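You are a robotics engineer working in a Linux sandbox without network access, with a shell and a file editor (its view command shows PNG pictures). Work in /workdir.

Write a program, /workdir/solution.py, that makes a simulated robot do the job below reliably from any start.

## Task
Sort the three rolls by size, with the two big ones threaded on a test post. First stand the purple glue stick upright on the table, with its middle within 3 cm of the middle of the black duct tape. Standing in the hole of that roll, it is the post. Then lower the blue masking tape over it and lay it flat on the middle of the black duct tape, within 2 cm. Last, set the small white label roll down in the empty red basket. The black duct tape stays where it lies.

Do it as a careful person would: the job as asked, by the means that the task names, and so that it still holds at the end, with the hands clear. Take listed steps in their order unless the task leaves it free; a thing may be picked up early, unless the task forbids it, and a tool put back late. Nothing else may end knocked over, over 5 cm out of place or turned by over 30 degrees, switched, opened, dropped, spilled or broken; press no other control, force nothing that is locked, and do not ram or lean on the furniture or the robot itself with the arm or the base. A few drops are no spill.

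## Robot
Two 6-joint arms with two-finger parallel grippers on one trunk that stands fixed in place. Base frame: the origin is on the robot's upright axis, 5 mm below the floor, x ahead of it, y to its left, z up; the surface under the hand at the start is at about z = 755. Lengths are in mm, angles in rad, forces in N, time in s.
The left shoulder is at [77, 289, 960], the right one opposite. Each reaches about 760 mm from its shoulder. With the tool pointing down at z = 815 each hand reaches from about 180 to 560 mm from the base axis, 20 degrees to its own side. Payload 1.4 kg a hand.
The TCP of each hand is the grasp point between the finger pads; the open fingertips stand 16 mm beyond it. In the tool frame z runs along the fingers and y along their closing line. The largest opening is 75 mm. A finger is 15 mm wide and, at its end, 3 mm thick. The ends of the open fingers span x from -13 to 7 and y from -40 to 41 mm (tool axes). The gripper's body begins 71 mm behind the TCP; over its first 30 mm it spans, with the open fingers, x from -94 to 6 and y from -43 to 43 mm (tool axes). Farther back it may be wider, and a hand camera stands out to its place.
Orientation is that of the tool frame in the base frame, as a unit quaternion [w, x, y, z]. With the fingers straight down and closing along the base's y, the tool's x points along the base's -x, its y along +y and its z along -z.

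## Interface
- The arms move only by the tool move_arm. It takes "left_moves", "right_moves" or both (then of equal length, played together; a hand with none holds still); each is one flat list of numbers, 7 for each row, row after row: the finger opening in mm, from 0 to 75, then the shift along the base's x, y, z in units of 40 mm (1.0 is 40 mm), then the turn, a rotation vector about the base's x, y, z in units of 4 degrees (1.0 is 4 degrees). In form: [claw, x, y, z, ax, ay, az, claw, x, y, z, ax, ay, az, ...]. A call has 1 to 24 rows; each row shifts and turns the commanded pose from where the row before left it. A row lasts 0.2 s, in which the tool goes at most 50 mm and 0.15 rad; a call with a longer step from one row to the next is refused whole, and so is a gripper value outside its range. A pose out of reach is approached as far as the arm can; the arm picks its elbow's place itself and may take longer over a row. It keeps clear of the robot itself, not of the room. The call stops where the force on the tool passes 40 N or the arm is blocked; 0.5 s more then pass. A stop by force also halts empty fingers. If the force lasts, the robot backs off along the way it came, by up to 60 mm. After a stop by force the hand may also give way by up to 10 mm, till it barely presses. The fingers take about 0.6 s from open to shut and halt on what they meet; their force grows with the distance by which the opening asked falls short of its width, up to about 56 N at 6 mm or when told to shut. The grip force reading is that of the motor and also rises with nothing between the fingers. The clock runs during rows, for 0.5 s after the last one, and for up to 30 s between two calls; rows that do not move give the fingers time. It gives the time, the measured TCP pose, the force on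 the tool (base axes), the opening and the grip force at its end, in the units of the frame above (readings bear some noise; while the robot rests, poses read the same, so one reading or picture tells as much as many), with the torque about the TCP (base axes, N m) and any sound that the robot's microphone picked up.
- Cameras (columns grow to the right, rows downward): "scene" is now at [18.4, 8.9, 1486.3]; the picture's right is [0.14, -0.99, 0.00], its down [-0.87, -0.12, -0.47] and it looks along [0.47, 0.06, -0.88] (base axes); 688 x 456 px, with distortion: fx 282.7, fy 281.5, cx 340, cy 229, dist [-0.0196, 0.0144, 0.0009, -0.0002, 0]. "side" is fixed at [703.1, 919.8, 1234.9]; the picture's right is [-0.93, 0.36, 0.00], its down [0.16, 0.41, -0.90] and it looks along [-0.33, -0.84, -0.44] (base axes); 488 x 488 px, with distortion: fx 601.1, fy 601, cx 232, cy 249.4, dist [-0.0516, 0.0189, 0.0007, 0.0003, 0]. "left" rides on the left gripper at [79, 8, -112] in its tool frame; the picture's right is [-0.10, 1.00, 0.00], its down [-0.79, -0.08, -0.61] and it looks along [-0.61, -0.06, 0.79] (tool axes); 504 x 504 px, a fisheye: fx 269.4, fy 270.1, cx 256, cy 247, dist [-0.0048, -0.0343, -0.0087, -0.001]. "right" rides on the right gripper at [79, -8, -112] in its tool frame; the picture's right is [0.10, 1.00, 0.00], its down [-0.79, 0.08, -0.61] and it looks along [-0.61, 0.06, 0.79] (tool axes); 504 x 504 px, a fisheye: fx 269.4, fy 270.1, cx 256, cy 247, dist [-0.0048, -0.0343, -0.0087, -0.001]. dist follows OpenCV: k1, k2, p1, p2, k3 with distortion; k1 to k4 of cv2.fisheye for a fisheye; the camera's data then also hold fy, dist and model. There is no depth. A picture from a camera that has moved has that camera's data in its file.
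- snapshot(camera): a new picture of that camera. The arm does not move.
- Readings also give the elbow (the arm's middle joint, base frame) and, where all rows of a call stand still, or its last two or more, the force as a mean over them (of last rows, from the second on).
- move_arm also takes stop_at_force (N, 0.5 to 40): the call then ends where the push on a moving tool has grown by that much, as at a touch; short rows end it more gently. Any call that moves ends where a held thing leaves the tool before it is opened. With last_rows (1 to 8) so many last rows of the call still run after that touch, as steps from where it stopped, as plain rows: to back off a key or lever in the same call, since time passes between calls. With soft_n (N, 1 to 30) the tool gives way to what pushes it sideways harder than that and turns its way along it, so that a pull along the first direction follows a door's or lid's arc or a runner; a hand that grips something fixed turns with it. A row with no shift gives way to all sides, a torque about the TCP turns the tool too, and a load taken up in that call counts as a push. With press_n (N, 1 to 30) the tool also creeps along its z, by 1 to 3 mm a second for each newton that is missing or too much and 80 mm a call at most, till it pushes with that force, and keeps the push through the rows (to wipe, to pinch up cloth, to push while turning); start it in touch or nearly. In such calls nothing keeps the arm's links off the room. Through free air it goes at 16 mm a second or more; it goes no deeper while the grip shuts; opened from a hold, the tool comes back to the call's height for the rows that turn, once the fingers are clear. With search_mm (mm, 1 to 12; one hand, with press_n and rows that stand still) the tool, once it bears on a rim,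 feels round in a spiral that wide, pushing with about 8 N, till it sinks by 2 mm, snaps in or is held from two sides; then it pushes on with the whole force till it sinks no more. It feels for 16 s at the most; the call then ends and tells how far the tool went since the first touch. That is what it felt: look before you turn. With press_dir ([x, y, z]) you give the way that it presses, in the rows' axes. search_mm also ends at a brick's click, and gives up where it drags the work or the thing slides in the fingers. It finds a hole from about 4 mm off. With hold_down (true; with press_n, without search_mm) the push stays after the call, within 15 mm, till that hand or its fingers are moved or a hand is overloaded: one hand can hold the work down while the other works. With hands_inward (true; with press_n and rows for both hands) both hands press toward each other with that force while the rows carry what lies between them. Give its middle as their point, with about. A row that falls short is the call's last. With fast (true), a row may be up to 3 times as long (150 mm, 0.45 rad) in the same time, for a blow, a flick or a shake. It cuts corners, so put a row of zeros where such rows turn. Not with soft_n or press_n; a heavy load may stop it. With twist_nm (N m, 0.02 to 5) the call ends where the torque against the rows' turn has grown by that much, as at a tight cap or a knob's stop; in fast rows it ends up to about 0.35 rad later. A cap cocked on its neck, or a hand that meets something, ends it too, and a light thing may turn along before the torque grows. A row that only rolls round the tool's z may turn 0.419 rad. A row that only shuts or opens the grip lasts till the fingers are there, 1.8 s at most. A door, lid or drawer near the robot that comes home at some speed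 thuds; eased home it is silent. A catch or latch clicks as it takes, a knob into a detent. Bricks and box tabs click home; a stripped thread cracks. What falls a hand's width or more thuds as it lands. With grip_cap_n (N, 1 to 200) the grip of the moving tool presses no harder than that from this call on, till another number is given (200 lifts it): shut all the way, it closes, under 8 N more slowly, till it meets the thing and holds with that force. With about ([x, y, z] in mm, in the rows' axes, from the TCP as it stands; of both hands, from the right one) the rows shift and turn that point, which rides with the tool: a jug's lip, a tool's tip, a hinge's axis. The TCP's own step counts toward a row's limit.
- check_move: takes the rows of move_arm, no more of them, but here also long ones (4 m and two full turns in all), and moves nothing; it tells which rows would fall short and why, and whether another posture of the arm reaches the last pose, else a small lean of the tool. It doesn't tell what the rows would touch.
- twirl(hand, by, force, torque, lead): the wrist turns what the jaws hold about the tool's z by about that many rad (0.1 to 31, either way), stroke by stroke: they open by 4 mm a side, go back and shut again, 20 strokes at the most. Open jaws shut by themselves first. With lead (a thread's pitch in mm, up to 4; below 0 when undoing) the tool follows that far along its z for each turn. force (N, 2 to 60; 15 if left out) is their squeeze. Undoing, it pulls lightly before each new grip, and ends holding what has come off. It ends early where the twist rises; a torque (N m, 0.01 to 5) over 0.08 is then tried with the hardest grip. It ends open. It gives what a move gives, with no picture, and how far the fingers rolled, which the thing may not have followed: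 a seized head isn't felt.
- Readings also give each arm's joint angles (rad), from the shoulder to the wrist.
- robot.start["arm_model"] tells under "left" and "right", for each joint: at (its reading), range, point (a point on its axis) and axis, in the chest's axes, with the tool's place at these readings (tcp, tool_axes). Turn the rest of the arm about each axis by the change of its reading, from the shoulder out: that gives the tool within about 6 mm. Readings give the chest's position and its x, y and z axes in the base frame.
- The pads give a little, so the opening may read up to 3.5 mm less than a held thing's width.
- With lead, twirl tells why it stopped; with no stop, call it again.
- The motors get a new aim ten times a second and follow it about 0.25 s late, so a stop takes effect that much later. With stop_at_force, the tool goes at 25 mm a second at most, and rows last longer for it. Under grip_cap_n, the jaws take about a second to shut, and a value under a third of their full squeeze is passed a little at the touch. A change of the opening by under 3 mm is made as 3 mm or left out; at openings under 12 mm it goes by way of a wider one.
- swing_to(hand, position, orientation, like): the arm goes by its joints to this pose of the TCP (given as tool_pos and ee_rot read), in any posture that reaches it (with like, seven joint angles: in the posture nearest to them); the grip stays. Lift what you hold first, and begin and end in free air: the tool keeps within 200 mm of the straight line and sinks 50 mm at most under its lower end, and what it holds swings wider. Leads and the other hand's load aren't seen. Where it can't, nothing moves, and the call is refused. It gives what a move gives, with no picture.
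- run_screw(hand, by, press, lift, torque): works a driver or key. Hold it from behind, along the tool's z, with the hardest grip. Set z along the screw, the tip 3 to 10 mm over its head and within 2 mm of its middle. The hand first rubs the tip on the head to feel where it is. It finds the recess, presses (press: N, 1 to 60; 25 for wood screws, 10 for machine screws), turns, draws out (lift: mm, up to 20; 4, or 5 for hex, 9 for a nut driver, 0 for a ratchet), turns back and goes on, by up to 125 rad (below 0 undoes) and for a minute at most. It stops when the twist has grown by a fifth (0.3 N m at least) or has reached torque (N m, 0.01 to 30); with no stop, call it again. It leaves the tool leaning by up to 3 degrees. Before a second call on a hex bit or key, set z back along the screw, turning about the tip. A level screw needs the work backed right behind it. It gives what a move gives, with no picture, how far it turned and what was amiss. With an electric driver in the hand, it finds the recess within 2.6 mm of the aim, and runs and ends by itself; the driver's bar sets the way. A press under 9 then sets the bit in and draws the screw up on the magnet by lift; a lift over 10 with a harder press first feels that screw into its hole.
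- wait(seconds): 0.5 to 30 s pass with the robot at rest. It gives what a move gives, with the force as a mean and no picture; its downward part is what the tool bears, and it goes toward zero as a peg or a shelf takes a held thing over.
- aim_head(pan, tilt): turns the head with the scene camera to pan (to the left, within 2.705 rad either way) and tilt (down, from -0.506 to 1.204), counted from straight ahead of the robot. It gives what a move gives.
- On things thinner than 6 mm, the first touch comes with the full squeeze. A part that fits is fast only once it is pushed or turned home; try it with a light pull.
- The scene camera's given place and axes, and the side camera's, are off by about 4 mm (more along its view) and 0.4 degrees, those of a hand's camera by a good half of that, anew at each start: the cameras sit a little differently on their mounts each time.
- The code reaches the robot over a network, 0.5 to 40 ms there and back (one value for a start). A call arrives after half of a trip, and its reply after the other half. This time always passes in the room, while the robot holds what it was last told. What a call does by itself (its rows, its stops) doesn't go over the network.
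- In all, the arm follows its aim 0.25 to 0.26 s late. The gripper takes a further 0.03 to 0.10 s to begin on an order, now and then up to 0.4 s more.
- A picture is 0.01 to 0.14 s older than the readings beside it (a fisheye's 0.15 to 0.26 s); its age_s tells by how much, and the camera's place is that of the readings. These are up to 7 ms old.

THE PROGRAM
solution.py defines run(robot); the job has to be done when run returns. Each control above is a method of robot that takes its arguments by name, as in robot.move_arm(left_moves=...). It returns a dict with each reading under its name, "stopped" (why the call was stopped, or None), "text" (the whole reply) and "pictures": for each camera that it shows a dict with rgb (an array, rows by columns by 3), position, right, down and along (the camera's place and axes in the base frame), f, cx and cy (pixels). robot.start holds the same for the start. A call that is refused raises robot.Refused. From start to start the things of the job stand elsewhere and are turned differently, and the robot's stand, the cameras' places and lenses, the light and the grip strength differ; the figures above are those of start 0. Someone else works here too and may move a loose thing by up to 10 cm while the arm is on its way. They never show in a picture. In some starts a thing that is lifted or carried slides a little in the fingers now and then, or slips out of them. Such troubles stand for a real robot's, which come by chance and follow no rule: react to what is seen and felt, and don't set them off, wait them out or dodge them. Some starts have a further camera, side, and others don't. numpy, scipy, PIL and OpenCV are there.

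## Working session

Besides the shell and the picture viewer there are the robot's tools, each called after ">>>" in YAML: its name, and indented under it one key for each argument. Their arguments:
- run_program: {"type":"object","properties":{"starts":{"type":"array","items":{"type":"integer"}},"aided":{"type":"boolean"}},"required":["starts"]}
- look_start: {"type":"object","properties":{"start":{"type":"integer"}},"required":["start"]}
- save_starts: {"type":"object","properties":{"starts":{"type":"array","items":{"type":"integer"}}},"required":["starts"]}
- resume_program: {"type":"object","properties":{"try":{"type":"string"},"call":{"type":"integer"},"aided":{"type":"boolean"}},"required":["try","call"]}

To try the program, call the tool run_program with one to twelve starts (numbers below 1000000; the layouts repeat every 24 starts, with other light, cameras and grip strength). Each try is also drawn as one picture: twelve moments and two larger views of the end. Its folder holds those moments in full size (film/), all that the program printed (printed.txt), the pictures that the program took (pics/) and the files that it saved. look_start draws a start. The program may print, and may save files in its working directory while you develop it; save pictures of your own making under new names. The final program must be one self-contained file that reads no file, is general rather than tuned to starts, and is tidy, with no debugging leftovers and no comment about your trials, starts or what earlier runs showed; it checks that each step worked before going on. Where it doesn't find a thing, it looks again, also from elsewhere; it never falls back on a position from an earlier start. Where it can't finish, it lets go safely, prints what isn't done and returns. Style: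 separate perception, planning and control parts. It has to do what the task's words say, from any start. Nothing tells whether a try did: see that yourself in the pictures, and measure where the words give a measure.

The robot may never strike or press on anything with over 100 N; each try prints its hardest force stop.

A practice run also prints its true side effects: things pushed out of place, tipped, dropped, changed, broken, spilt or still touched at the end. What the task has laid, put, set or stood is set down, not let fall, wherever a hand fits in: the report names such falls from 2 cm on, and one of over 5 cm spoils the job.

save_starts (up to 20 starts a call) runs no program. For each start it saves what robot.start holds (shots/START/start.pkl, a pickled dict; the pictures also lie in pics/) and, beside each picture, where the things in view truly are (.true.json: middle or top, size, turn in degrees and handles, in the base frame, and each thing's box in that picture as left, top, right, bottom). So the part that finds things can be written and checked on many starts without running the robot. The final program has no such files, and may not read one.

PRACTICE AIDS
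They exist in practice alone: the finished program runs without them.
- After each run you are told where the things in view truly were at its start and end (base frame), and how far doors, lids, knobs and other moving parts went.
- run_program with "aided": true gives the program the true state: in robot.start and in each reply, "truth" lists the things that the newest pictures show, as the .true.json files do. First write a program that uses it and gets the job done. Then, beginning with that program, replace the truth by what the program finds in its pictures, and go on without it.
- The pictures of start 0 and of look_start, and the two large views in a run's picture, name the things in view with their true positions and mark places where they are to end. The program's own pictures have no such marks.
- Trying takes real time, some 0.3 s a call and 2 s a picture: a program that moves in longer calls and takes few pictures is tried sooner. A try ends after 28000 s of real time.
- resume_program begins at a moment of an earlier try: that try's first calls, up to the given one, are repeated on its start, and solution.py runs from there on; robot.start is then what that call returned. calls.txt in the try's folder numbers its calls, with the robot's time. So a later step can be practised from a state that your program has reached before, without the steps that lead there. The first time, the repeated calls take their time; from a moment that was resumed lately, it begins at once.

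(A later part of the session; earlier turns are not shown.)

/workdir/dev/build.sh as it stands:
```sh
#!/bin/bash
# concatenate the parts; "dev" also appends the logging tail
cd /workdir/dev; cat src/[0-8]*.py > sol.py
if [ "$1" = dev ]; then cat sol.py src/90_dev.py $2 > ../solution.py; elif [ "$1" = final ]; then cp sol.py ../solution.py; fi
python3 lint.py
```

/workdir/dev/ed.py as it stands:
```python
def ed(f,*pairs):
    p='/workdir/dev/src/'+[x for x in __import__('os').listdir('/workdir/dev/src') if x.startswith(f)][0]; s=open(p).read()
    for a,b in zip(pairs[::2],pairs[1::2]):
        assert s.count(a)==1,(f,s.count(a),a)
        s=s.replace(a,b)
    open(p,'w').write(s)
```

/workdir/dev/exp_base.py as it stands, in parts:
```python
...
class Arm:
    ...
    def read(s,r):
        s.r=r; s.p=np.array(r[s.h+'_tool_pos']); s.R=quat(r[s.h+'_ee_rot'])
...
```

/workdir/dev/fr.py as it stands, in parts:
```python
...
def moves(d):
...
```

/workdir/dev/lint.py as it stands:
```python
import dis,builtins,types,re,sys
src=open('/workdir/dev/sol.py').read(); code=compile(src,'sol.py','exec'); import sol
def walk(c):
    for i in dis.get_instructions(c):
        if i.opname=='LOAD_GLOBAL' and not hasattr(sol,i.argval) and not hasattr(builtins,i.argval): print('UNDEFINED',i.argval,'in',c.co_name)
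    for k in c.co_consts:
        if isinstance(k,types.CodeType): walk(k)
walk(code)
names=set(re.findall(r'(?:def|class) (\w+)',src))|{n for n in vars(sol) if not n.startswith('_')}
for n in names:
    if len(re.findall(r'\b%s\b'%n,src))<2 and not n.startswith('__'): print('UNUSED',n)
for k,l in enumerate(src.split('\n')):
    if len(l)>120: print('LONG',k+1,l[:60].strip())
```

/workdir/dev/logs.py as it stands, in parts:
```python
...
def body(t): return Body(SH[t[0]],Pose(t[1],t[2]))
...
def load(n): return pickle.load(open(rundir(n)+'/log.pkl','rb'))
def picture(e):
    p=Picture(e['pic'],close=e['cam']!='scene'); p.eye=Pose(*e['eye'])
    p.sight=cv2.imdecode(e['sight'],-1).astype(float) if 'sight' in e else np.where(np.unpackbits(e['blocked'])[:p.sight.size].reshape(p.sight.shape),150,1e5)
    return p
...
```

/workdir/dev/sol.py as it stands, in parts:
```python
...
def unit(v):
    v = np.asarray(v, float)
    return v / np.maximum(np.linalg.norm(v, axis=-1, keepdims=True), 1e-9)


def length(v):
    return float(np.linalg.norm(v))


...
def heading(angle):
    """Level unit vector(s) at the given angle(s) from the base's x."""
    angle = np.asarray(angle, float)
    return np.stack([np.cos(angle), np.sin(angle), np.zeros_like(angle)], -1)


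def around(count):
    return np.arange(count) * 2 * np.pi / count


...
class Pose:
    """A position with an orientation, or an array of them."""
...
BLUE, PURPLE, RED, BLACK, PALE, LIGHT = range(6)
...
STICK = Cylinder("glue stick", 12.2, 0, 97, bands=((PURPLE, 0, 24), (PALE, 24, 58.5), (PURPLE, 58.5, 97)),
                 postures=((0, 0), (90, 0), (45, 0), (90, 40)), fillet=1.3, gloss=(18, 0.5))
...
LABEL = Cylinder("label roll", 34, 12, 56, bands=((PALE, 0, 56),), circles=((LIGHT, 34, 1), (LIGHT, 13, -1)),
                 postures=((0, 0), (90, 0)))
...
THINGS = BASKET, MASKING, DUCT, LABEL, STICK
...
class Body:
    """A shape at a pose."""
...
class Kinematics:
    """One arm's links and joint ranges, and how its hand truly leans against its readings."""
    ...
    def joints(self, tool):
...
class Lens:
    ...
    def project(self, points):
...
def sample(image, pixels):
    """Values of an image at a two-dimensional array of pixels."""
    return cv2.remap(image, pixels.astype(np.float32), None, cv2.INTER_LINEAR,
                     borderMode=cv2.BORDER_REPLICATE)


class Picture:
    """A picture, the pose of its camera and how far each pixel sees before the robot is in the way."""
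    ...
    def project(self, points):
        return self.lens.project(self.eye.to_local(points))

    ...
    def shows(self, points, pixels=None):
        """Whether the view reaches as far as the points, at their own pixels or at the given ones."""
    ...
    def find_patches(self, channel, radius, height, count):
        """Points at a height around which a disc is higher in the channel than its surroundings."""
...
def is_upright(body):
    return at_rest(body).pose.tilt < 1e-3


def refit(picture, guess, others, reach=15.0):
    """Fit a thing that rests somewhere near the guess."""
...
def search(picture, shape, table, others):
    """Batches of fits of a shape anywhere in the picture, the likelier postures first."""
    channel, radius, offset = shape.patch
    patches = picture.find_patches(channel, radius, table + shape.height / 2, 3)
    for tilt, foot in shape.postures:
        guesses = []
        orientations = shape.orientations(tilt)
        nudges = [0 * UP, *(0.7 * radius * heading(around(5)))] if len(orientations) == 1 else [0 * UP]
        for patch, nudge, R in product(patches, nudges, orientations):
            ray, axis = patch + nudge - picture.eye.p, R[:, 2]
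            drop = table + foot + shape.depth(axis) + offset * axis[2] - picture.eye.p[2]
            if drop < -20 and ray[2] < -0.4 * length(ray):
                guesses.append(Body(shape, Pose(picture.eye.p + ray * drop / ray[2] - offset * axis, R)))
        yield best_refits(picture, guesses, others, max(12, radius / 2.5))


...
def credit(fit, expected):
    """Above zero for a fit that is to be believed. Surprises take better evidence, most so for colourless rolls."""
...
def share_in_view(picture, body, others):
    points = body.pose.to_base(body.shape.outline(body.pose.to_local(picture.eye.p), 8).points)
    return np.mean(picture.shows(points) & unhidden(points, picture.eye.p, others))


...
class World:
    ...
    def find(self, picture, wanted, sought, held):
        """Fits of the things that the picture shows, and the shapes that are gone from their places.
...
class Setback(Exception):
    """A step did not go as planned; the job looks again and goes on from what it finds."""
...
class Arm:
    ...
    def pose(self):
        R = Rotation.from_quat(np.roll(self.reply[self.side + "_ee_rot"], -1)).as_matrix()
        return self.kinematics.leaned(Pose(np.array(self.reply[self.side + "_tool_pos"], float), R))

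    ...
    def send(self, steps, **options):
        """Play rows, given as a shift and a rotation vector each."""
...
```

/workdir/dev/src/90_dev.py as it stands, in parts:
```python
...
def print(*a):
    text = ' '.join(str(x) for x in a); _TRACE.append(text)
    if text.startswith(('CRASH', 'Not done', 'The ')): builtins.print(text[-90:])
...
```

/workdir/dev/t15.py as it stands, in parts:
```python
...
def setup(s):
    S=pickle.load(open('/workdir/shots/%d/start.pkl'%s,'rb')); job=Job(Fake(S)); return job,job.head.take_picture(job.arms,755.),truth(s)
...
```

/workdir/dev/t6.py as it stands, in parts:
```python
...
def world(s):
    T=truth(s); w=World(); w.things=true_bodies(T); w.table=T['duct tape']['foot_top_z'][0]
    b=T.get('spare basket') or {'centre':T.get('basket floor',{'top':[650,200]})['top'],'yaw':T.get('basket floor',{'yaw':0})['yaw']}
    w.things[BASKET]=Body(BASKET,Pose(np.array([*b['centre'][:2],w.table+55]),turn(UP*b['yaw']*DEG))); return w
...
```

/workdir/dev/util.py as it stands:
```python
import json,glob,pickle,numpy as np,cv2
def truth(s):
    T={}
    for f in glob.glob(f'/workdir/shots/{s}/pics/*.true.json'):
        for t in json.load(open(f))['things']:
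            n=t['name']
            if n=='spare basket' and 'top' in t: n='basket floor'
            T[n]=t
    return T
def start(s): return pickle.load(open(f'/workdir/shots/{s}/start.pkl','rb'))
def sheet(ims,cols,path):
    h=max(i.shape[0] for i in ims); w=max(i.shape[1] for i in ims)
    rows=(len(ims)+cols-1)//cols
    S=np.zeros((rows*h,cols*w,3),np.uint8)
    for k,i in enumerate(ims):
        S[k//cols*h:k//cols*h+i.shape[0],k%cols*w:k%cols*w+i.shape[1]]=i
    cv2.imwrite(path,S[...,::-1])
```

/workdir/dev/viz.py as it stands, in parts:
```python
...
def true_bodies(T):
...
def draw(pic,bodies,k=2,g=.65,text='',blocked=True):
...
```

>>> run_program:
  starts: [29]
  aided: true

```text
start 29: the program ran to its end; ended at 1 s after 20 calls; force stops 0; side effects: none; picture: runs/028_start29/film.png
truly, at the start (base frame, mm): glue stick middle [447.0, 183.0, 793.0], turned -51.0 degrees; sorting table top [462.0, 264.0, 751.0], turned -51.0 degrees; masking tape middle [332.0, -23.0, 764.0], turned -118.0 degrees; duct tape middle [530.0, 145.0, 775.0], turned -51.0 degrees; spare label roll middle [197.0, 160.0, 779.0], turned -14.0 degrees; spare basket top [346.0, 507.0, 757.0], turned -24.0 degrees; spare basket middle [346.0, 508.0, 813.0], turned -24.0 degrees; glue stick cap middle [447.0, 183.0, 831.0], turned -51.0 degrees; right drawer of the table middle [513.0, -80.0, 656.0], slid to 0.0 (shut 0.0, open 310.0)
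truly, at the end (base frame, mm): glue stick middle [447.0, 183.0, 793.0], turned -51.0 degrees; sorting table top [462.0, 264.0, 751.0], turned -51.0 degrees; masking tape middle [332.0, -23.0, 764.0], turned -118.0 degrees; duct tape middle [530.0, 145.0, 775.0], turned -51.0 degrees; spare label roll middle [197.0, 160.0, 779.0], turned -14.0 degrees; spare basket top [346.0, 507.0, 757.0], turned -24.0 degrees; spare basket middle [346.0, 508.0, 813.0], turned -24.0 degrees; glue stick cap middle [447.0, 183.0, 831.0], turned -51.0 degrees; right drawer of the table middle [513.0, -80.0, 656.0], slid to 0.0 (shut 0.0, open 310.0)
truly, parts that move: right drawer of the table slides from 0 (shut) to 310 (open) mm: 0 at the start, 0 to 0 on the way, 0 at the end
 8.] right hand would fall short: row 1 (row 1: the arm would meet the robot's body; short by 7
(20, 0, 20) [-0.78  2.5   0.47] [20.  0. 20.] right hand would fall short: row 1 (row 1: the arm would meet the robot's body; short by 2
(40, 0, 20) [-0.66  2.47  0.38] [40.  0. 20.] every row is in reach
(60, 0, 130) [-0.58  2.    0.78] [ 60.   0. 130.] right hand would fall short: row 1 (row 1: the arm would meet the robot's body; short by 1
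(-0.05, 0, 0) [-0.94  2.61  0.48] [4. 0. 9.] every row is in reach
(0, -0.1, 0) [-0.89  2.51  0.48] [23.  0. 39.] right hand would fall short: row 2, 3, 4, 5, 6 (row 2: the arm would meet the robot's body
(0, -0.3, 0) [-0.89  2.31  0.48] [ 56.   1. 122.] right hand would fall short: row 1, 2, 3, 4, 5, 6 (row 1: the arm would meet the robot's b
(0, -0.3, 0.3) [-0.89  2.31  0.78] [-0. -0. 75.] right hand would fall short: row 1, 2, 3, 4, 5, 6 (row 1: the arm would meet the robot's b
(0, 0, 0.1) [-0.89  2.61  0.58] [-22.  -0. -11.] right hand would fall short: row 2, 3, 4, 5, 6 (row 2: the arm would meet the robot's body
(0, 0, -0.1) [-0.89  2.61  0.38] [20.  0. 13.] every row is in reach
(0, 0.05, 0) [-0.89  2.66  0.48] [-13.  -0. -18.] right hand would fall short: row 5, 6 (row 5: the arm would meet the robot's body; short b
(0.1, -0.4, 0.1) [-0.79  2.21  0.58] [ 56.   1. 124.] right hand would fall short: row 1, 2, 3, 4, 5, 6 (row 1: the arm would meet the robot's b
(0.3, -0.6, 0.3) [-0.59  2.01  0.78] [ 58.   1. 129.] right hand would fall short: row 1, 2, 3, 4, 5, 6 (row 1: the arm would meet the robot's b
(0.3, -0.6, 0.6) [-0.59  2.01  1.08] [-10.  -0. 101.] right hand would fall short: row 1, 2, 3, 4, 5, 6 (row 1: the arm would meet the robot's b
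(-0.2, -0.2, 0) [-1.09  2.41  0.48] [ 37.   0. 121.] right hand would fall short: row 1, 2, 3, 4, 5, 6 (row 1: the arm would meet the robot's b
(0, -0.1, 0.1) [-0.89  2.51  0.58] [ 2.  0. 25.] right hand would fall short: row 2, 3, 4, 5, 6 (row 2: the arm would meet the robot's body
(0, -0.2, 0.4) [-0.89  2.41  0.88] [-42.  -0.  30.] right hand would fall short: row 1, 2, 3, 4, 5, 6 (row 1: the arm would meet the robot's b
(0, -0.4, 0.6) [-0.89  2.21  1.08] [-50.  -1.  80.] right hand would fall short: row 1, 2, 3, 4, 5, 6 (row 1: the arm would meet the robot's b
(0, -0.6, 1.0) [-0.89  2.01  1.48] [-115.   -1.  115.] right hand would fall short: row 1, 2, 3, 4, 5, 6 (row 1: the arm would meet the robot's b
(0, 0.1, -0.4) [-0.89  2.71  0.08] [51.  1. 21.] every row is in reach
```

```bash
cd /workdir/dev && grep -h '!!' ../runs/*/trace.txt | grep -v sound | cut -c1-150 | sed 's/[0-9.]\+/N/g' | sort | uniq -c; grep -l 'out of reach' ../runs/*/trace.txt; cat > t17.py <<'E'
import pickle,glob,numpy as np
out=[]
for f in sorted(glob.glob('../runs/*/moves.pkl')):
    M=pickle.load(open(f,'rb'))
    for side in 'left','right':
        J=np.array([m[2][side+'_joint angles'] for m in M]); i=J[:,3].argmax()
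        out.append((J[i,3],J[i,1],J[i,4],f.split('/')[2],side,M[i][2][side+'_tool_pos']))
for o in sorted(out)[::-1][:16]: print(o)
E
python3 t17.py
```

```text
      1       !! N left hand out of reach, approached as far as the arm can row N (row N: the arm is stretched; short by N mm and N rad)
     92       !! N left hand out of reach, approached as far as the arm can row N (row N: the arm would meet the robot's body; short by N mm and N rad)
     35       !! N right hand out of reach, approached as far as the arm can row N (row N: the arm would meet the robot's body; short by N mm and N rad
     52       !! N right hand out of reach, approached as far as the arm can row N (row N: the arm would meet the robot's body; short by N mm and N rad)
../runs/008_start12/trace.txt
../runs/016_start29/trace.txt
../runs/026_start29/trace.txt
(np.float64(2.906), np.float64(0.133), np.float64(-0.86), '013_start8', 'right', [369.9, -261.7, 811.8])
(np.float64(2.85), np.float64(-0.895), np.float64(0.475), '026_start29', 'left', [248.8, 311.3, 879.3])
(np.float64(2.85), np.float64(-0.895), np.float64(0.475), '016_start29', 'left', [248.8, 311.3, 879.3])
(np.float64(2.848), np.float64(-0.892), np.float64(0.476), '026_start29', 'right', [248.7, -314.0, 880.0])
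(np.float64(2.848), np.float64(-0.892), np.float64(0.476), '016_start29', 'right', [248.7, -314.0, 880.0])
(np.float64(2.765), np.float64(0.159), np.float64(-0.398), '016_start28', 'left', [269.5, 108.1, 785.8])
(np.float64(2.733), np.float64(0.18), np.float64(-0.255), '014_start12', 'left', [315.8, 211.4, 783.1])
(np.float64(2.721), np.float64(0.175), np.float64(-0.084), '014_start10', 'left', [301.6, 353.5, 776.8])
(np.float64(2.716), np.float64(0.112), np.float64(-0.197), '009_start24', 'left', [296.4, 170.2, 783.3])
(np.float64(2.714), np.float64(0.044), np.float64(-0.236), '012_start4', 'left', [274.8, 105.1, 811.2])
(np.float64(2.712), np.float64(0.026), np.float64(-0.162), '014_start9', 'left', [253.6, 92.8, 805.5])
(np.float64(2.709), np.float64(0.073), np.float64(-0.145), '011_start0', 'left', [293.8, 171.1, 789.4])
(np.float64(2.69), np.float64(0.04), np.float64(0.33), '009_start18', 'left', [245.4, 360.8, 779.0])
(np.float64(2.681), np.float64(0.246), np.float64(-0.4), '013_start8', 'left', [290.0, 100.1, 780.8])
(np.float64(2.681), np.float64(0.244), np.float64(-0.389), '015_start8', 'left', [290.3, 101.6, 781.2])
(np.float64(2.677), np.float64(0.126), np.float64(0.323), '016_start19', 'left', [261.6, 283.6, 775.8])
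```

```bash
cd /workdir/dev && grep -h ' err \[' ../runs/01[2-6]_*/trace.txt | python3 -c "
import sys,re,numpy as np
R=[]
for l in sys.stdin:
    e=np.linalg.norm(list(map(float,re.search(r'err \[(.*?)\]',l).group(1).split()))); R.append((e,l.split()[1]))
R=[r for r in R if r[0]<60]
print(len(R),[(round(a),b) for a,b in sorted(R)[::-1][:25]])"
python3 - <<'E'
from ed import ed
ed('40','''            if "out of reach" in self.reply["text"]:
                raise Setback(f"the {self.side} arm fell short of its way")
''','',
'''by its joints if it is folded; going straight up, it would meet the robot."""
        if self.kinematics.joints(self.pose)[2] > Kinematics.HIGHEST[2]:''','''by its joints if it is folded back; going straight up, it would meet the robot."""
        if self.kinematics.joints(self.pose)[1] < -0.7:''',
'''        self.send(np.diff([np.interp(marks, progress, column) for column in made.T]).T)
''','''        self.send(np.diff([np.interp(marks, progress, column) for column in made.T]).T)
        if length(way.p[-1] - self.pose.p) > 50:
            raise Setback(f"the {self.side} arm fell short of its way")
''')
E
./build.sh dev
```

```text
4630 [(56, 'line_up'), (50, 'line_up'), (50, 'line_up'), (47, 'new'), (47, 'line_up'), (47, 'line_up'), (47, 'line_up'), (46, 'line_up'), (45, 'line_up'), (45, 'line_up'), (45, 'line_up'), (44, 'line_up'), (44, 'line_up'), (41, 'line_up'), (40, 'line_up'), (40, 'line_up'), (40, 'line_up'), (38, 'line_up'), (36, 'line_up'), (35, 'settle'), (34, 'line_up'), (33, 'line_up'), (32, 'rise'), (31, 'settle'), (30, 'line_up')]
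```

>>> run_program:
  starts: [29]
  aided: true

```text
start 29: the program ran to its end; ended at 373 s after 285 calls; force stops 0; side effects: none; picture: runs/029_start29/film.png
truly, at the start (base frame, mm): glue stick middle [447.0, 183.0, 793.0], turned -51.0 degrees; sorting table top [462.0, 264.0, 751.0], turned -51.0 degrees; masking tape middle [332.0, -23.0, 764.0], turned -118.0 degrees; duct tape middle [530.0, 145.0, 775.0], turned -51.0 degrees; spare label roll middle [197.0, 160.0, 779.0], turned -14.0 degrees; spare basket top [346.0, 507.0, 757.0], turned -24.0 degrees; spare basket middle [346.0, 508.0, 813.0], turned -24.0 degrees; glue stick cap middle [447.0, 183.0, 831.0], turned -51.0 degrees; right drawer of the table middle [513.0, -80.0, 656.0], slid to 0.0 (shut 0.0, open 310.0)
truly, at the end (base frame, mm): glue stick middle [534.0, 145.0, 793.0], turned -51.0 degrees; sorting table top [462.0, 264.0, 751.0], turned -51.0 degrees; masking tape middle [531.0, 148.0, 812.0], turned -87.0 degrees; duct tape middle [530.0, 145.0, 775.0], turned -51.0 degrees; spare label roll middle [197.0, 160.0, 779.0], turned -14.0 degrees; spare basket top [346.0, 507.0, 757.0], turned -24.0 degrees; spare basket middle [347.0, 507.0, 813.0], turned -24.0 degrees; left drawer of the table middle [139.0, 390.0, 656.0], slid to 0.0 (shut 0.0, open 310.0); glue stick cap middle [534.0, 145.0, 831.0], turned -51.0 degrees
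truly, parts that move: right drawer of the table slides from 0 (shut) to 310 (open) mm: 0 at the start, 0 to 0 on the way, 0 at the end; left drawer of the table slides from 0 (shut) to 310 (open) mm: 0 at the start, 0 to 0 on the way, 0 at the end
Not done: set the label roll in the basket.
```

```bash
cd /workdir/dev && python3 sumr.py 29; head -40 ../runs/029_start29/trace.txt | cut -c1-200; grep -n 'Setback\|SEEK\|PICK\|PLACE\|!!' ../runs/029_start29/trace.txt | cut -c1-200| head -40
```

```text
29.29 | glue@3:l,p20l70o60 G R | mask@18:l,p20l18o46 G R SEEK labe@31 <label roll is not to be found.@43> SEEK labe@47 <label roll is not to be found.@59> SEEK labe@63 <label roll is not to be found.@75> SEEK labe@79 <label roll is not to be found.@91> SEEK labe@95 <label roll is not to be found.@107> <Not done: set the label roll in the basket.> <calls 285 looks 112 cpu 63>
mount left [4.3 0.8 -2.6]
mount right [2.4 -0.4 -3.2]
    l survey     call 2 to [250.0 450.0 990.0] by [-53.7 136.6 -14.7] err [4.7 -0.8 4.0] [0.7 -0.7 0.5] F [-3.2, -2.0, -1.6] w 75.0 lean [0.0 0.0]
    r survey     call 4 to [250.0 -450.0 990.0] by [-56.9 -131.4 -15.7] err [0.5 1.9 3.8] [0.0 -0.6 -0.3] F [-2.6, 2.6, -1.6] w 75.0 lean [0.0 0.0]
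  look 0 call 6 scene table 755.0 1.0s  UNSEEN ['label roll']
      basket [355.6 503.6 810.6] ax [-0.1 -0.0] q0.74 s0.47  ('true', [346.0, 508.0, 813.0], 1)
      maskin [332.2 -23.1 767.6] ax [-0.1 0.0] q1.00 s1.00  ('true', [332.0, -23.0, 764.0], 0)
      glue s [448.3 180.5 803.5] ax [0.0 -0.0] q0.77 s1.00  ('true', [447.0, 183.0, 793.0], 0)
      duct t [530.8 142.8 778.3] ax [-0.1 -0.0] q0.96 s0.98  ('true', [530.0, 145.0, 775.0], 0)
  look 1 call 8 scene table 755.0 1.1s  UNSEEN ['label roll']
      basket [354.5 504.4 810.1] ax [-0.0 -0.0] q0.78 s0.49  ('true', [346.0, 508.0, 813.0], 1)
      maskin [330.5 -22.3 767.5] ax [-0.1 0.0] q1.00 s1.00  ('true', [332.0, -23.0, 764.0], 0)
      glue s [446.7 181.0 803.5] ax [0.0 -0.0] q0.78 s1.00  ('true', [447.0, 183.0, 793.0], 0)
      duct t [528.4 143.4 778.7] ax [-0.1 -0.1] q0.96 s0.96  ('true', [530.0, 145.0, 775.0], 0)
  look 2 call 10 scene table 755.0 1.0s  UNSEEN ['label roll']
      basket [357.1 503.1 810.0] ax [-0.0 -0.0] q0.80 s0.36  ('true', [346.0, 508.0, 813.0], 1)
      maskin [333.2 -24.7 767.7] ax [-0.1 0.0] q1.00 s1.00  ('true', [332.0, -23.0, 764.0], 0)
      glue s [449.4 179.0 803.5] ax [0.0 -0.0] q0.81 s1.00  ('true', [447.0, 183.0, 793.0], 0)
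      duct t [532.0 141.1 778.6] ax [-0.1 -0.1] q0.96 s0.98  ('true', [530.0, 145.0, 775.0], 0)
  look 3 call 12 scene table 755.0 1.0s  UNSEEN ['label roll']
      basket [355.6 503.9 810.5] ax [-0.1 -0.1] q0.75 s0.48  ('true', [346.0, 508.0, 813.0], 1)
      maskin [332.2 -23.2 767.5] ax [-0.1 0.0] q1.00 s1.00  ('true', [332.0, -23.0, 764.0], 0)
      glue s [448.5 180.3 803.5] ax [0.0 -0.0] q0.79 s1.00  ('true', [447.0, 183.0, 793.0], 0)
      duct t [530.6 142.7 778.7] ax [-0.1 -0.0] q0.96 s0.98  ('true', [530.0, 145.0, 775.0], 0)
PICK left glue p20 l70 o60
    l line_up    call 13 to [444.4 181.4 902.7] by [189.7 -267.8 -91.3] err [-0.8 3.8 1.6] [-0.1 0.2 0.4] F [3.8, 0.9, 1.0] w 60.1 lean [0.0 0.0]
    l settle     call 14 to [444.4 181.4 902.7] by [0.8 -3.8 -1.6] err [-1.5 -0.3 -0.0] [0.1 0.1 -0.0] F [-3.3, 1.9, -0.2] w 60.1 lean [0.0 0.0]
  look 4 call 15 left table 755.0 0.2s  
      maskin [314.6 -13.6 758.9] ax [4.1 -0.8] q0.99 s0.51  ('true', [332.0, -23.0, 764.0], 0)
      glue s [437.3 189.7 796.4] ax [1.9 -0.5] q0.87 s1.00  ('true', [447.0, 183.0, 793.0], 0)
      duct t [518.7 148.5 759.7] ax [4.5 -1.2] q0.98 s0.88  ('true', [530.0, 145.0, 775.0], 0)
    l settle     call 16 to [440.9 188.8 871.6] by [-2.0 7.7 -31.1] err [0.6 -2.9 0.6] [0.1 -0.4 0.4] F [-6.6, 0.8, -1.4] w 60.1 lean [0.2 -4.2]
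    l settle     call 17 to [441.1 188.0 871.8] by [-0.4 2.1 -0.4] err [0.8 0.6 -0.0] [0.2 -0.3 -0.0] F [-3.9, 1.5, -0.4] w 60.1 lean [0.2 -4.2]
  look 5 call 18 left table 742.5 0.1s  
      glue s [447.8 188.5 793.7] ax [-0.0 0.2] q0.73 s1.00  ('true', [447.0, 183.0, 793.0], 0)
      duct t [528.9 147.5 767.8] ax [0.6 0.1] q0.98 s0.75  ('true', [530.0, 145.0, 775.0], 0)
    l step_down  call 19 to [443.2 189.2 869.3] by [1.3 0.6 -2.5] err [-1.0 0.7 0.2] [0.1 0.2 0.1] F [-3.6, 0.4, 0.1] w 60.1 lean [0.5 -4.6]
    l step_down  call 20 to [443.3 189.8 867.0] by [1.1 -0.1 -2.5] err [-0.5 0.1 -0.3] [0.0 0.1 -0.0] F [-2.8, -0.3, 0.3] w 60.1 lean [0.5 -4.6]
    l step_down  call 21 to [443.5 189.8 864.2] by [0.7 -0.1 -2.5] err [0.3 0.1 0.8] [0.0 -0.0 0.0] F [-3.6, 0.4, 0.6] w 60.1 lean [0.5 -4.6]
    l step_down  call 22 to [444.0 189.8 862.5] by [0.2 -0.1 -2.5] err [2.1 -0.3 1.1] [-0.1 -0.3 -0.1] F [-0.8, -1.3, 2.3] w 60.1 lean [0.5 -4.6]
25:PICK left glue p20 l70 o60
58:PLACE ('left', 'stand the glue stick in the duct tape', 24.2, 20.3)
120:PICK left masking p20 l18 o46
150:PLACE ('left', 'lay the masking tape over the post', 18.6, 58.6)
198:SEEK label roll
233:Setback: the label roll is not to be found.
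251:SEEK label roll
286:Setback: the label roll is not to be found.
304:SEEK label roll
339:Setback: the label roll is not to be found.
357:SEEK label roll
392:Setback: the label roll is not to be found.
410:SEEK label roll
445:Setback: the label roll is not to be found.
```

```bash
cd /workdir/dev && cat logs.py; cat t9.py; python3 logs.py 29.29:0 29.29:32
```

```text
from viz import *
import glob,sys
SH={s.name:s for s in THINGS}
def body(t): return Body(SH[t[0]],Pose(t[1],t[2]))
def rundir(n):
    n=str(n).split('.'); return sorted(glob.glob('/workdir/runs/%03d_%s'%(int(n[0]),'start'+n[1] if len(n)>1 else '*')))[0]
def load(n): return pickle.load(open(rundir(n)+'/log.pkl','rb'))
def picture(e):
    p=Picture(e['pic'],close=e['cam']!='scene'); p.eye=Pose(*e['eye'])
    p.sight=cv2.imdecode(e['sight'],-1).astype(float) if 'sight' in e else np.where(np.unpackbits(e['blocked'])[:p.sight.size].reshape(p.sight.shape),150,1e5)
    return p
def world(e):
    w=World(); w.table=e['table']; w.things={SH[t[0]]:body(t) for t in e['before']}; return w
def crop(p,bodies,centre,mm,out=400,text=''):
    k=max(1,int(np.ceil(out/(mm*p.scale(centre))))); im=draw(p,bodies,k); u=((p.project(centre)+.5)*k).astype(int)
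    h=int(mm*p.scale(centre)*k/2); im=cv2.copyMakeBorder(im,h,h,h,h,0); u=u.clip(0,[im.shape[1]-2*h,im.shape[0]-2*h])
    im=cv2.resize(im[u[1]:u[1]+2*h,u[0]:u[0]+2*h],(out,out),interpolation=cv2.INTER_AREA); cv2.putText(im,text,(4,14),0,.45,(255,255,0),1); return im
if __name__=='__main__':
    # logs.py run:look[:thing[:mm]] ...
    ims=[]; C={}
    for a in sys.argv[1:]:
        a=a.split(':'); L=C.setdefault(a[0],None) or load(a[0]); C[a[0]]=L; e=L[int(a[1])]; p=picture(e); B=[body(t) for t in e['fits']+e['held']]
        if len(a)>2:
            c=[t[1] for t in e['fits']+e['held']+e['before'] if t[0].startswith(a[2])][0]
            ims.append(crop(p,B,c,float(a[3]) if len(a)>3 else 170,text=':'.join(a)))
        else: ims.append(draw(p,B,1,text=':'.join(a)))
    sheet(ims,4 if len(ims)>3 and max(i.shape[1] for i in ims)<450 else min(3,len(ims)),'a.png')
from logs import *
for a in sys.argv[1:]:
    r,i,n=a.split(':'); e=load(r)[int(i)]; p=picture(e); w=world(e); sh=[s for s in THINGS if s.name.startswith(n)][0]; ex=w.expected(sh,p); O=w.without(sh)+[body(t) for t in e['held']]
    print(a,'expected',ex and ex.pose.p,'share %.2f'%share_in_view(p,ex,O) if ex else '','true',true_bodies(e['truth'] or []).get(sh) and true_bodies(e['truth'])[sh].pose.p)
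    for b in chain(search_near(p,ex,O) if ex else [],search(p,sh,w.table,O)):
        print('   ',*['%s t%.0f q%.2f s%.2f c%.2f b%d |'%(f.body.pose.p.round(),f.body.pose.tilt/DEG,f.quality,f.share,credit(f,ex),is_borne(f.body,w.table,O)) for f in sorted(b,key=lambda f:-f.merit)[:2]])
```

View /workdir/dev/a.png

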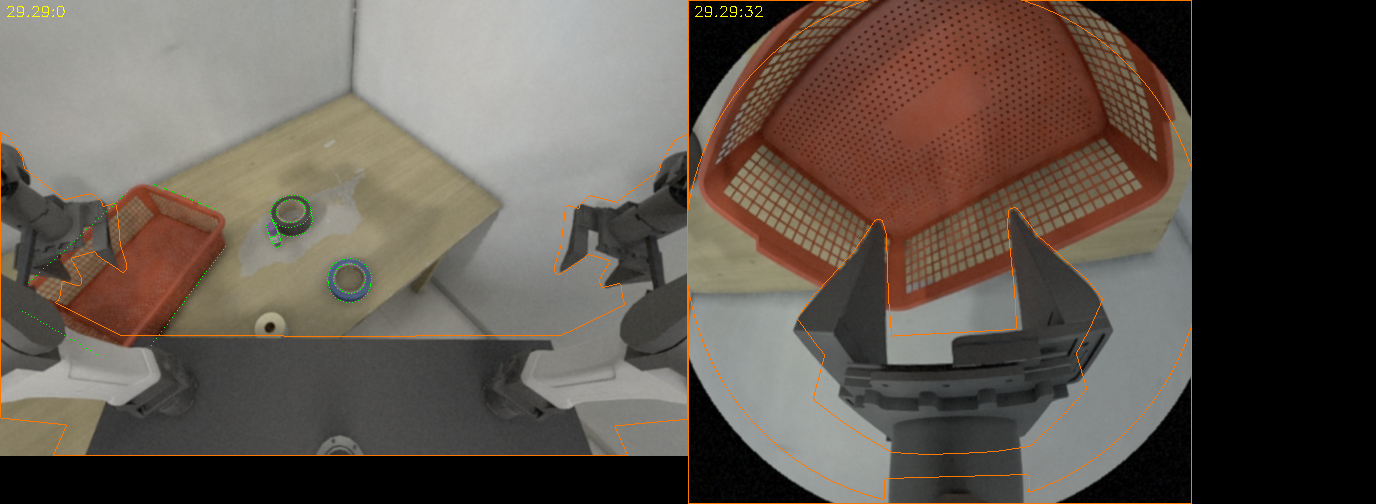

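```bash
cd /workdir/dev && python3 t9.py 29.29:0:label; cat > t18.py <<'E'
from logs import *
e=load('29.29')[0]; p=picture(e)
print(p.find_patches(PALE,37,783,8))
B=true_bodies(e['truth']); f=refit(p,Body(LABEL,Pose(np.array([197,160,783.]))),[]); print(f.quality,f.share,f.body.pose.p, credit(f,None))
c=p.channels[PALE]; c=np.clip((c-np.median(c))*70+128,0,255).astype(np.uint8); d=p.channels[BLACK]; d=np.clip((d-np.median(d))*50+100,0,255).astype(np.uint8); cv2.imwrite('a.png',np.hstack([c,d]))
E
python3 t18.py; cat viz.py | head -40
```

```text
29.29:0:label expected None  true [197. 160. 779.]
    [483. 194. 783.] t0 q0.35 s1.00 c-0.30 b1 | [483. 194. 783.] t0 q0.35 s1.00 c-0.30 b1 |
    [477. 216. 789.] t75 q0.43 s1.00 c-0.32 b0 | [479. 212. 789.] t82 q0.43 s1.00 c-0.32 b1 |
[array([612.5, 711.5, 783. ]), array([487.6, 216.6, 783. ]), array([ 362.8, -666.8,  783. ]), array([871.5, 346.1, 783. ]), array([ 866.9, -296.8,  783. ]), array([ 866.9, -717.6,  783. ]), array([866.9, 716.1, 783. ]), array([372. , 230.5, 783. ])]
0.9223928875731205 0.7764826392655669 [199.  158.9 782.8] 0.2723928875731205
from sol import *
from util import *
np.set_printoptions(precision=1,suppress=True,linewidth=200)
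NAMES={'glue stick':STICK,'masking tape':MASKING,'duct tape':DUCT,'spare label roll':LABEL}
def true_bodies(T):
    if isinstance(T,list): T={t['name']:t for t in T if 'centre' in t}
    out={}
    for n,sh in NAMES.items():
        if n not in T: continue
        c=np.array(T[n]['centre']); ax=UP
        if T[n]['tilt']==0: c[2]=(c[2]+sum(T[n]['foot_top_z']))/3
        if sh is STICK:
            if 'glue stick cap' in T and T[n]['tilt']>0: ax=unit(np.array(T['glue stick cap']['centre'])-c)
            c=c+6.5*ax
        out[sh]=Body(sh,Pose.along(c,ax))
    return out
def draw(pic,bodies,k=2,g=.65,text='',blocked=True):
    im=cv2.resize((255*(pic.rgb.clip(0,255)/255.)**g).astype(np.uint8),None,fx=k,fy=k,interpolation=cv2.INTER_CUBIC)
    if blocked:
        cs,_=cv2.findContours(cv2.resize((pic.sight<5e4).astype(np.uint8),None,fx=k,fy=k,interpolation=0),cv2.RETR_LIST,cv2.CHAIN_APPROX_NONE); cv2.drawContours(im,cs,-1,(255,120,0),1)
    for b in bodies:
        o=b.shape.outline(b.pose.to_local(pic.eye.p),3/pic.scale(b.pose.p))
        for u in pic.project(b.pose.to_base(o.points)):
            u=(u+.5)*k-.5; cv2.circle(im,(int(round(u[0])),int(round(u[1]))),0 if k<3 else 1,(0,255,0),-1)
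    cv2.putText(im,text,(5,16),0,.5,(255,255,0),1)
    return im
```

View /workdir/dev/a.png

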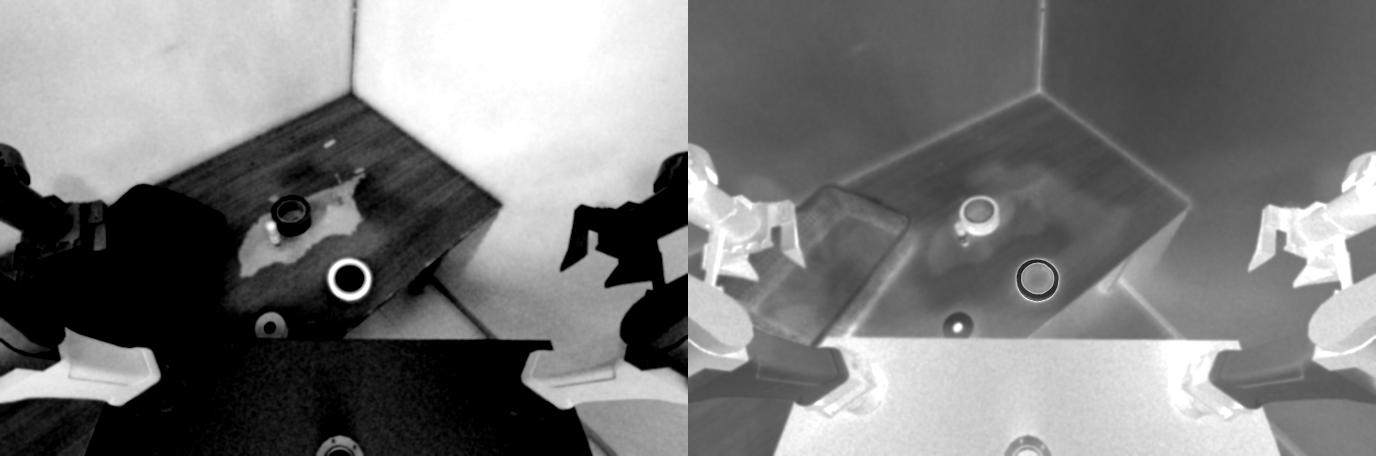

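```bash
cd /workdir/dev && cat > t19.py <<'E'
from logs import *
import t15, random, collections
from multiprocessing import Pool
cv2.setNumThreads(1)
def make(inner,outer,sig,cap,lo):
    def find_patches(self, channel, radius, height, count):
        cell = max(radius / 8, 3.0)
        grid = np.stack(np.meshgrid(np.arange(120, 900, cell), np.arange(-800, 800, cell), [height]), -1)[:, :, 0]
        pixels = self.project(grid)
        shown = self.shows(grid, pixels).astype(np.float32)
        total, weight = (cv2.GaussianBlur(layer, (0, 0), sig * radius / cell) for layer in (sample(self.channels[channel], pixels) * shown, shown))
        values = total / np.where(weight > 0.5, weight, np.nan)
        cells = np.moveaxis(np.indices(shown.shape)[::-1], 0, -1).astype(np.float32)
        falls = [sample(values, cells + inner * out) - sample(values, cells + outer * out) for out in radius / cell * heading(around(12))[:, :2]]
        contrast = np.nan_to_num(falls).clip(-lo, cap).mean(0)
        points, least = [], max(0.06, 0.3 * contrast.max())
        while len(points) < count and contrast.max() > least:
            points.append(grid.reshape(-1, 3)[contrast.argmax()])
            contrast[np.linalg.norm(grid - points[-1], axis=-1) < 1.5 * radius] = 0
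        return points
    return find_patches
def make2(inner,outer,sig,cap):
    def find_patches(self, channel, radius, height, count):
        cell = max(radius / 8, 3.0)
        grid = np.stack(np.meshgrid(np.arange(120, 900, cell), np.arange(-800, 800, cell), [height]), -1)[:, :, 0]
        pixels = self.project(grid)
        shown = self.shows(grid, pixels).astype(np.float32)
        total, weight = (cv2.GaussianBlur(layer, (0, 0), sig * radius / cell) for layer in (sample(self.channels[channel], pixels) * shown, shown))
        values = total / np.where(weight > 0.5, weight, np.nan)
        cells = np.moveaxis(np.indices(shown.shape)[::-1], 0, -1).astype(np.float32)
        falls = [sample(values, cells + inner * out) - sample(values, cells + outer * out) for out in radius / cell * heading(around(12))[:, :2]]
        contrast = np.tanh(np.nan_to_num(falls)/cap).mean(0)
        points, least = [], max(0.1, 0.3 * contrast.max())
        while len(points) < count and contrast.max() > least:
            points.append(grid.reshape(-1, 3)[contrast.argmax()])
            contrast[np.linalg.norm(grid - points[-1], axis=-1) < 1.5 * radius] = 0
        return points
    return find_patches
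V={'old':Picture.find_patches,'a':make2(.7,1.3,.15,.7),'b':make2(.65,1.3,.2,1.2),'c':make2(.7,1.25,.15,.4)}
def score(p,B,table,tag):
    out=[]
    for b in B:
        ch,r,off=b.shape.patch; c=b.pose.p+off*b.pose.axis; row=[]
        for n,f in V.items():
            P=f(p,ch,r,table+b.shape.height/2,6)
            d=[length(np.cross(unit(q-p.eye.p),c-p.eye.p))/r for q in P]
            row.append(next(((i,x) for i,x in enumerate(d) if x<(1 if b.shape is STICK else .7)),(9,9)))
        out.append(((tag,b.shape.name[:4],is_upright(b)),row))
    return out
def one(a):
    if isinstance(a,int):
        job,p,T=t15.setup(a); B=true_bodies(T)
        return score(p,[b for b in B.values() if share_in_view(p,b,[o for o in B.values() if o is not b])>.7],755,'start')
    L=pickle.load(open(a,'rb')); out=[]; random.seed(1)
    for e in L:
        odd=any(not is_upright(body(t)) for t in e['fits'])
        if 'sight' in e and random.random()<(.3 if odd else .08 if e['cam']=='scene' else .04):
            out+=score(picture(e),[body(t) for t in e['fits'] if t[3]>.6 and t[4]>.6],e['table'],'head' if e['cam']=='scene' else 'hand')
    return out
if __name__=='__main__':
    jobs=sorted(int(d.split('/')[-1]) for d in glob.glob('/workdir/shots/*'))[::2]+glob.glob('/workdir/runs/01[3-6]*/log.pkl')+glob.glob('/workdir/runs/029*/log.pkl')
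    G=collections.defaultdict(list)
    for r in Pool(2).map(one,jobs,1):
        for k,row in r: G[k].append(row)
    print(list(V))
    for k in sorted(G):
        A=np.array(G[k]); print(k,len(A),' | '.join('%d %d %d d%.2f'%((A[:,i,0]>0).sum(),(A[:,i,0]>2).sum(),(A[:,i,0]>5).sum(),np.percentile(A[:,i,1],80)) for i in range(len(V))))
E
time python3 t19.py
```

```text
['old', 'a', 'b', 'c']
('hand', 'duct', True) 61 9 1 1 d0.41 | 7 1 1 d0.46 | 8 1 1 d0.41 | 9 2 2 d0.48
('hand', 'glue', False) 35 3 0 0 d0.57 | 6 0 0 d0.57 | 6 0 0 d0.58 | 6 0 0 d0.51
('hand', 'glue', True) 43 8 0 0 d0.81 | 7 0 0 d0.82 | 7 0 0 d0.89 | 11 0 0 d0.81
('hand', 'labe', True) 51 40 30 25 d9.00 | 28 6 0 d0.49 | 32 16 5 d0.48 | 27 6 1 d0.51
('hand', 'mask', False) 3 1 1 0 d0.39 | 1 1 0 d0.34 | 1 1 0 d0.54 | 1 0 0 d0.38
('hand', 'mask', True) 83 0 0 0 d0.34 | 0 0 0 d0.24 | 1 1 1 d0.27 | 3 3 3 d0.31
('head', 'bask', True) 48 0 0 0 d0.26 | 0 0 0 d0.26 | 0 0 0 d0.26 | 0 0 0 d0.26
('head', 'duct', True) 21 1 0 0 d0.24 | 0 0 0 d0.09 | 0 0 0 d0.09 | 0 0 0 d0.12
('head', 'glue', False) 7 1 0 0 d0.65 | 1 0 0 d0.60 | 1 0 0 d0.60 | 2 0 0 d0.60
('head', 'glue', True) 44 0 0 0 d0.65 | 0 0 0 d0.67 | 0 0 0 d0.66 | 0 0 0 d0.67
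('head', 'labe', False) 1 1 0 0 d0.11 | 0 0 0 d0.49 | 0 0 0 d0.49 | 0 0 0 d0.49
('head', 'labe', True) 44 3 0 0 d0.31 | 5 0 0 d0.28 | 27 10 0 d0.36 | 8 0 0 d0.30
('head', 'mask', False) 2 0 0 0 d0.06 | 0 0 0 d0.33 | 0 0 0 d0.37 | 0 0 0 d0.37
('head', 'mask', True) 49 0 0 0 d0.44 | 0 0 0 d0.37 | 0 0 0 d0.40 | 0 0 0 d0.44
('start', 'duct', True) 50 32 8 0 d0.39 | 4 1 1 d0.40 | 3 0 0 d0.45 | 5 2 2 d0.50
('start', 'glue', True) 90 4 1 1 d0.75 | 3 1 1 d0.75 | 3 1 1 d0.75 | 3 1 1 d0.75
('start', 'labe', True) 57 24 7 3 d0.38 | 7 4 1 d0.41 | 8 4 1 d0.41 | 17 4 3 d0.43
('start', 'mask', True) 82 0 0 0 d0.14 | 0 0 0 d0.19 | 0 0 0 d0.23 | 0 0 0 d0.18
real	0m36.672s
user	1m5.255s
sys	0m6.379s
```

```bash
cd /workdir/dev && python3 - <<'E'
import re
s=open('src/10_perception.py').read()
a=s.index('    def find_patches'); b=s.index('        while len(points) < count')
s=s[:a]+'''    def find_patches(self, channel, radius, height, count):
        """Points at a height around which the channel falls to all sides, at about the given radius."""
        cell = max(radius / 8, 3.0)
        grid = np.stack(np.meshgrid(np.arange(120, 900, cell), np.arange(-800, 800, cell), [height]), -1)[:, :, 0]
        pixels = self.project(grid)
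        shown = self.shows(grid, pixels).astype(np.float32)
        total, weight = (cv2.GaussianBlur(layer, (0, 0), 0.15 * radius / cell)
                         for layer in (sample(self.channels[channel], pixels) * shown, shown))
        values = total / np.where(weight > 0.5, weight, np.nan)
        cells = np.moveaxis(np.indices(shown.shape)[::-1], 0, -1)
        falls = [sample(values, cells + 0.7 * out) - sample(values, cells + 1.3 * out)
                 for out in radius / cell * heading(around(12))[:, :2]]
        contrast = np.tanh(np.nan_to_num(falls) / 0.7).mean(0)
        points, least = [], max(0.1, 0.3 * contrast.max())
'''+s[b:]
s=s.replace("table + shape.height / 2, 3)","table + shape.height / 2, 4)")
open('src/10_perception.py','w').write(s)
from ed import ed
ed('40','''        if length(way.p[-1] - self.pose.p) > 50:''','''        if "out of reach" in self.reply["text"] and length(way.p[-1] - self.pose.p) > 30:''')
E
./build.sh; time python3 t15.py | sed 's/[0-9]*:bask MISS ; //g'
```

```text
6:labe MISS v0.59 ; 7:labe WRONG v0.58 q0.79 s0.76 d367 t85 ; 17:bask WRONG q0.64 s0.41 ; 19:bask WRONG q0.76 s0.30 ; 29:labe MISS v0.72 ; 50:labe MISS v0.72 ; 51:labe MISS v0.66 ; 54:labe WRONG v0.15 q0.70 s0.51 d528 t0 ; 54:bask WRONG q0.71 s0.58 ; 56:labe MISS v0.60 ; 64:labe WRONG v0.26 q0.93 s1.00 d570 t86 ; 73:bask WRONG q0.77 s0.49 ; 79:labe WRONG v0.94 q0.69 s0.48 d429 t0 ; 101:labe MISS v0.79 ; 106:bask WRONG q0.60 s0.44 ; 113:bask WRONG q0.69 s0.40 ; 122:labe MISS v0.63 ; 124:bask WRONG q1.00 s0.18 ; 129:duct MISS v0.57 ; 129:bask WRONG q0.79 s0.27 ; 131:labe MISS v0.72 ; 132:labe MISS v0.63 ; 136:labe WRONG v0.62 q0.88 s0.59 d572 t80 ; 137:bask WRONG q0.71 s0.35 ; 150:duct MISS v0.69 ; 150:labe WRONG v0.19 q0.86 s0.54 d516 t88 ; 156:labe MISS v0.56 ;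 160:labe MISS v0.74 ; 169:duct MISS v0.58 ; 181:labe MISS v0.91 ; 184:labe MISS v0.63 ; 185:bask WRONG q0.82 s0.24 ; 199:labe WRONG v0.88 q0.79 s0.58 d425 t89 ; 209:bask WRONG q0.69 s0.43 ; 2402:labe MISS v0.78 ; 2406:labe WRONG v0.16 q0.93 s0.56 d532 t88 ; 2407:labe MISS v0.61 ; 2410:bask WRONG q0.83 s0.25 ; 2417:labe WRONG v0.63 q0.95 s0.60 d6 t83 ; 2418:bask MISS
basket 56 0.51 0.65 0.73 0.88 1.00
duct tape 74 0.85 0.89 0.92 0.95 0.97
glue stick 179 0.74 0.75 0.77 0.83 0.92
label roll 124 0.71 0.77 0.84 0.94 1.00
masking tape 159 0.95 0.97 0.99 1.00 1.00
mount 360 0.30 0.80 1.64 3.16 9.27
real	1m43.246s
user	3m19.247s
sys	0m3.123s
```

```bash
cd /workdir/dev && cat > t20.py <<'E'
from t15 import *
ims=[]
for s in map(int,sys.argv[1:]):
    job,p,T=setup(s); fits,_=job.world.find(p,THINGS,THINGS,[]); print(s,fits.get(LABEL) and fits[LABEL].body.pose.p,T.get('spare label roll',{}).get('centre'))
    ims.append(draw(p,[f.body for f in fits.values()],1,text=str(s))[60:400])
sheet(ims,2,'a.png')
E
python3 t20.py 64 79 150 199 181 2417
```

```text
64 [799.6 322.3 787.9] [323.0, 10.0, 769.0]
79 [851.6 298.1 782.9] [423.0, 276.0, 773.0]
150 [834.4 -66.1 789.8] [374.0, 167.0, 785.0]
199 [838.4 187.  787.9] [423.0, 276.0, 773.0]
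181 None [359.0, 206.0, 770.0]
2417 [322.3 273.1 789.4] [328.0, 275.0, 783.0]
```

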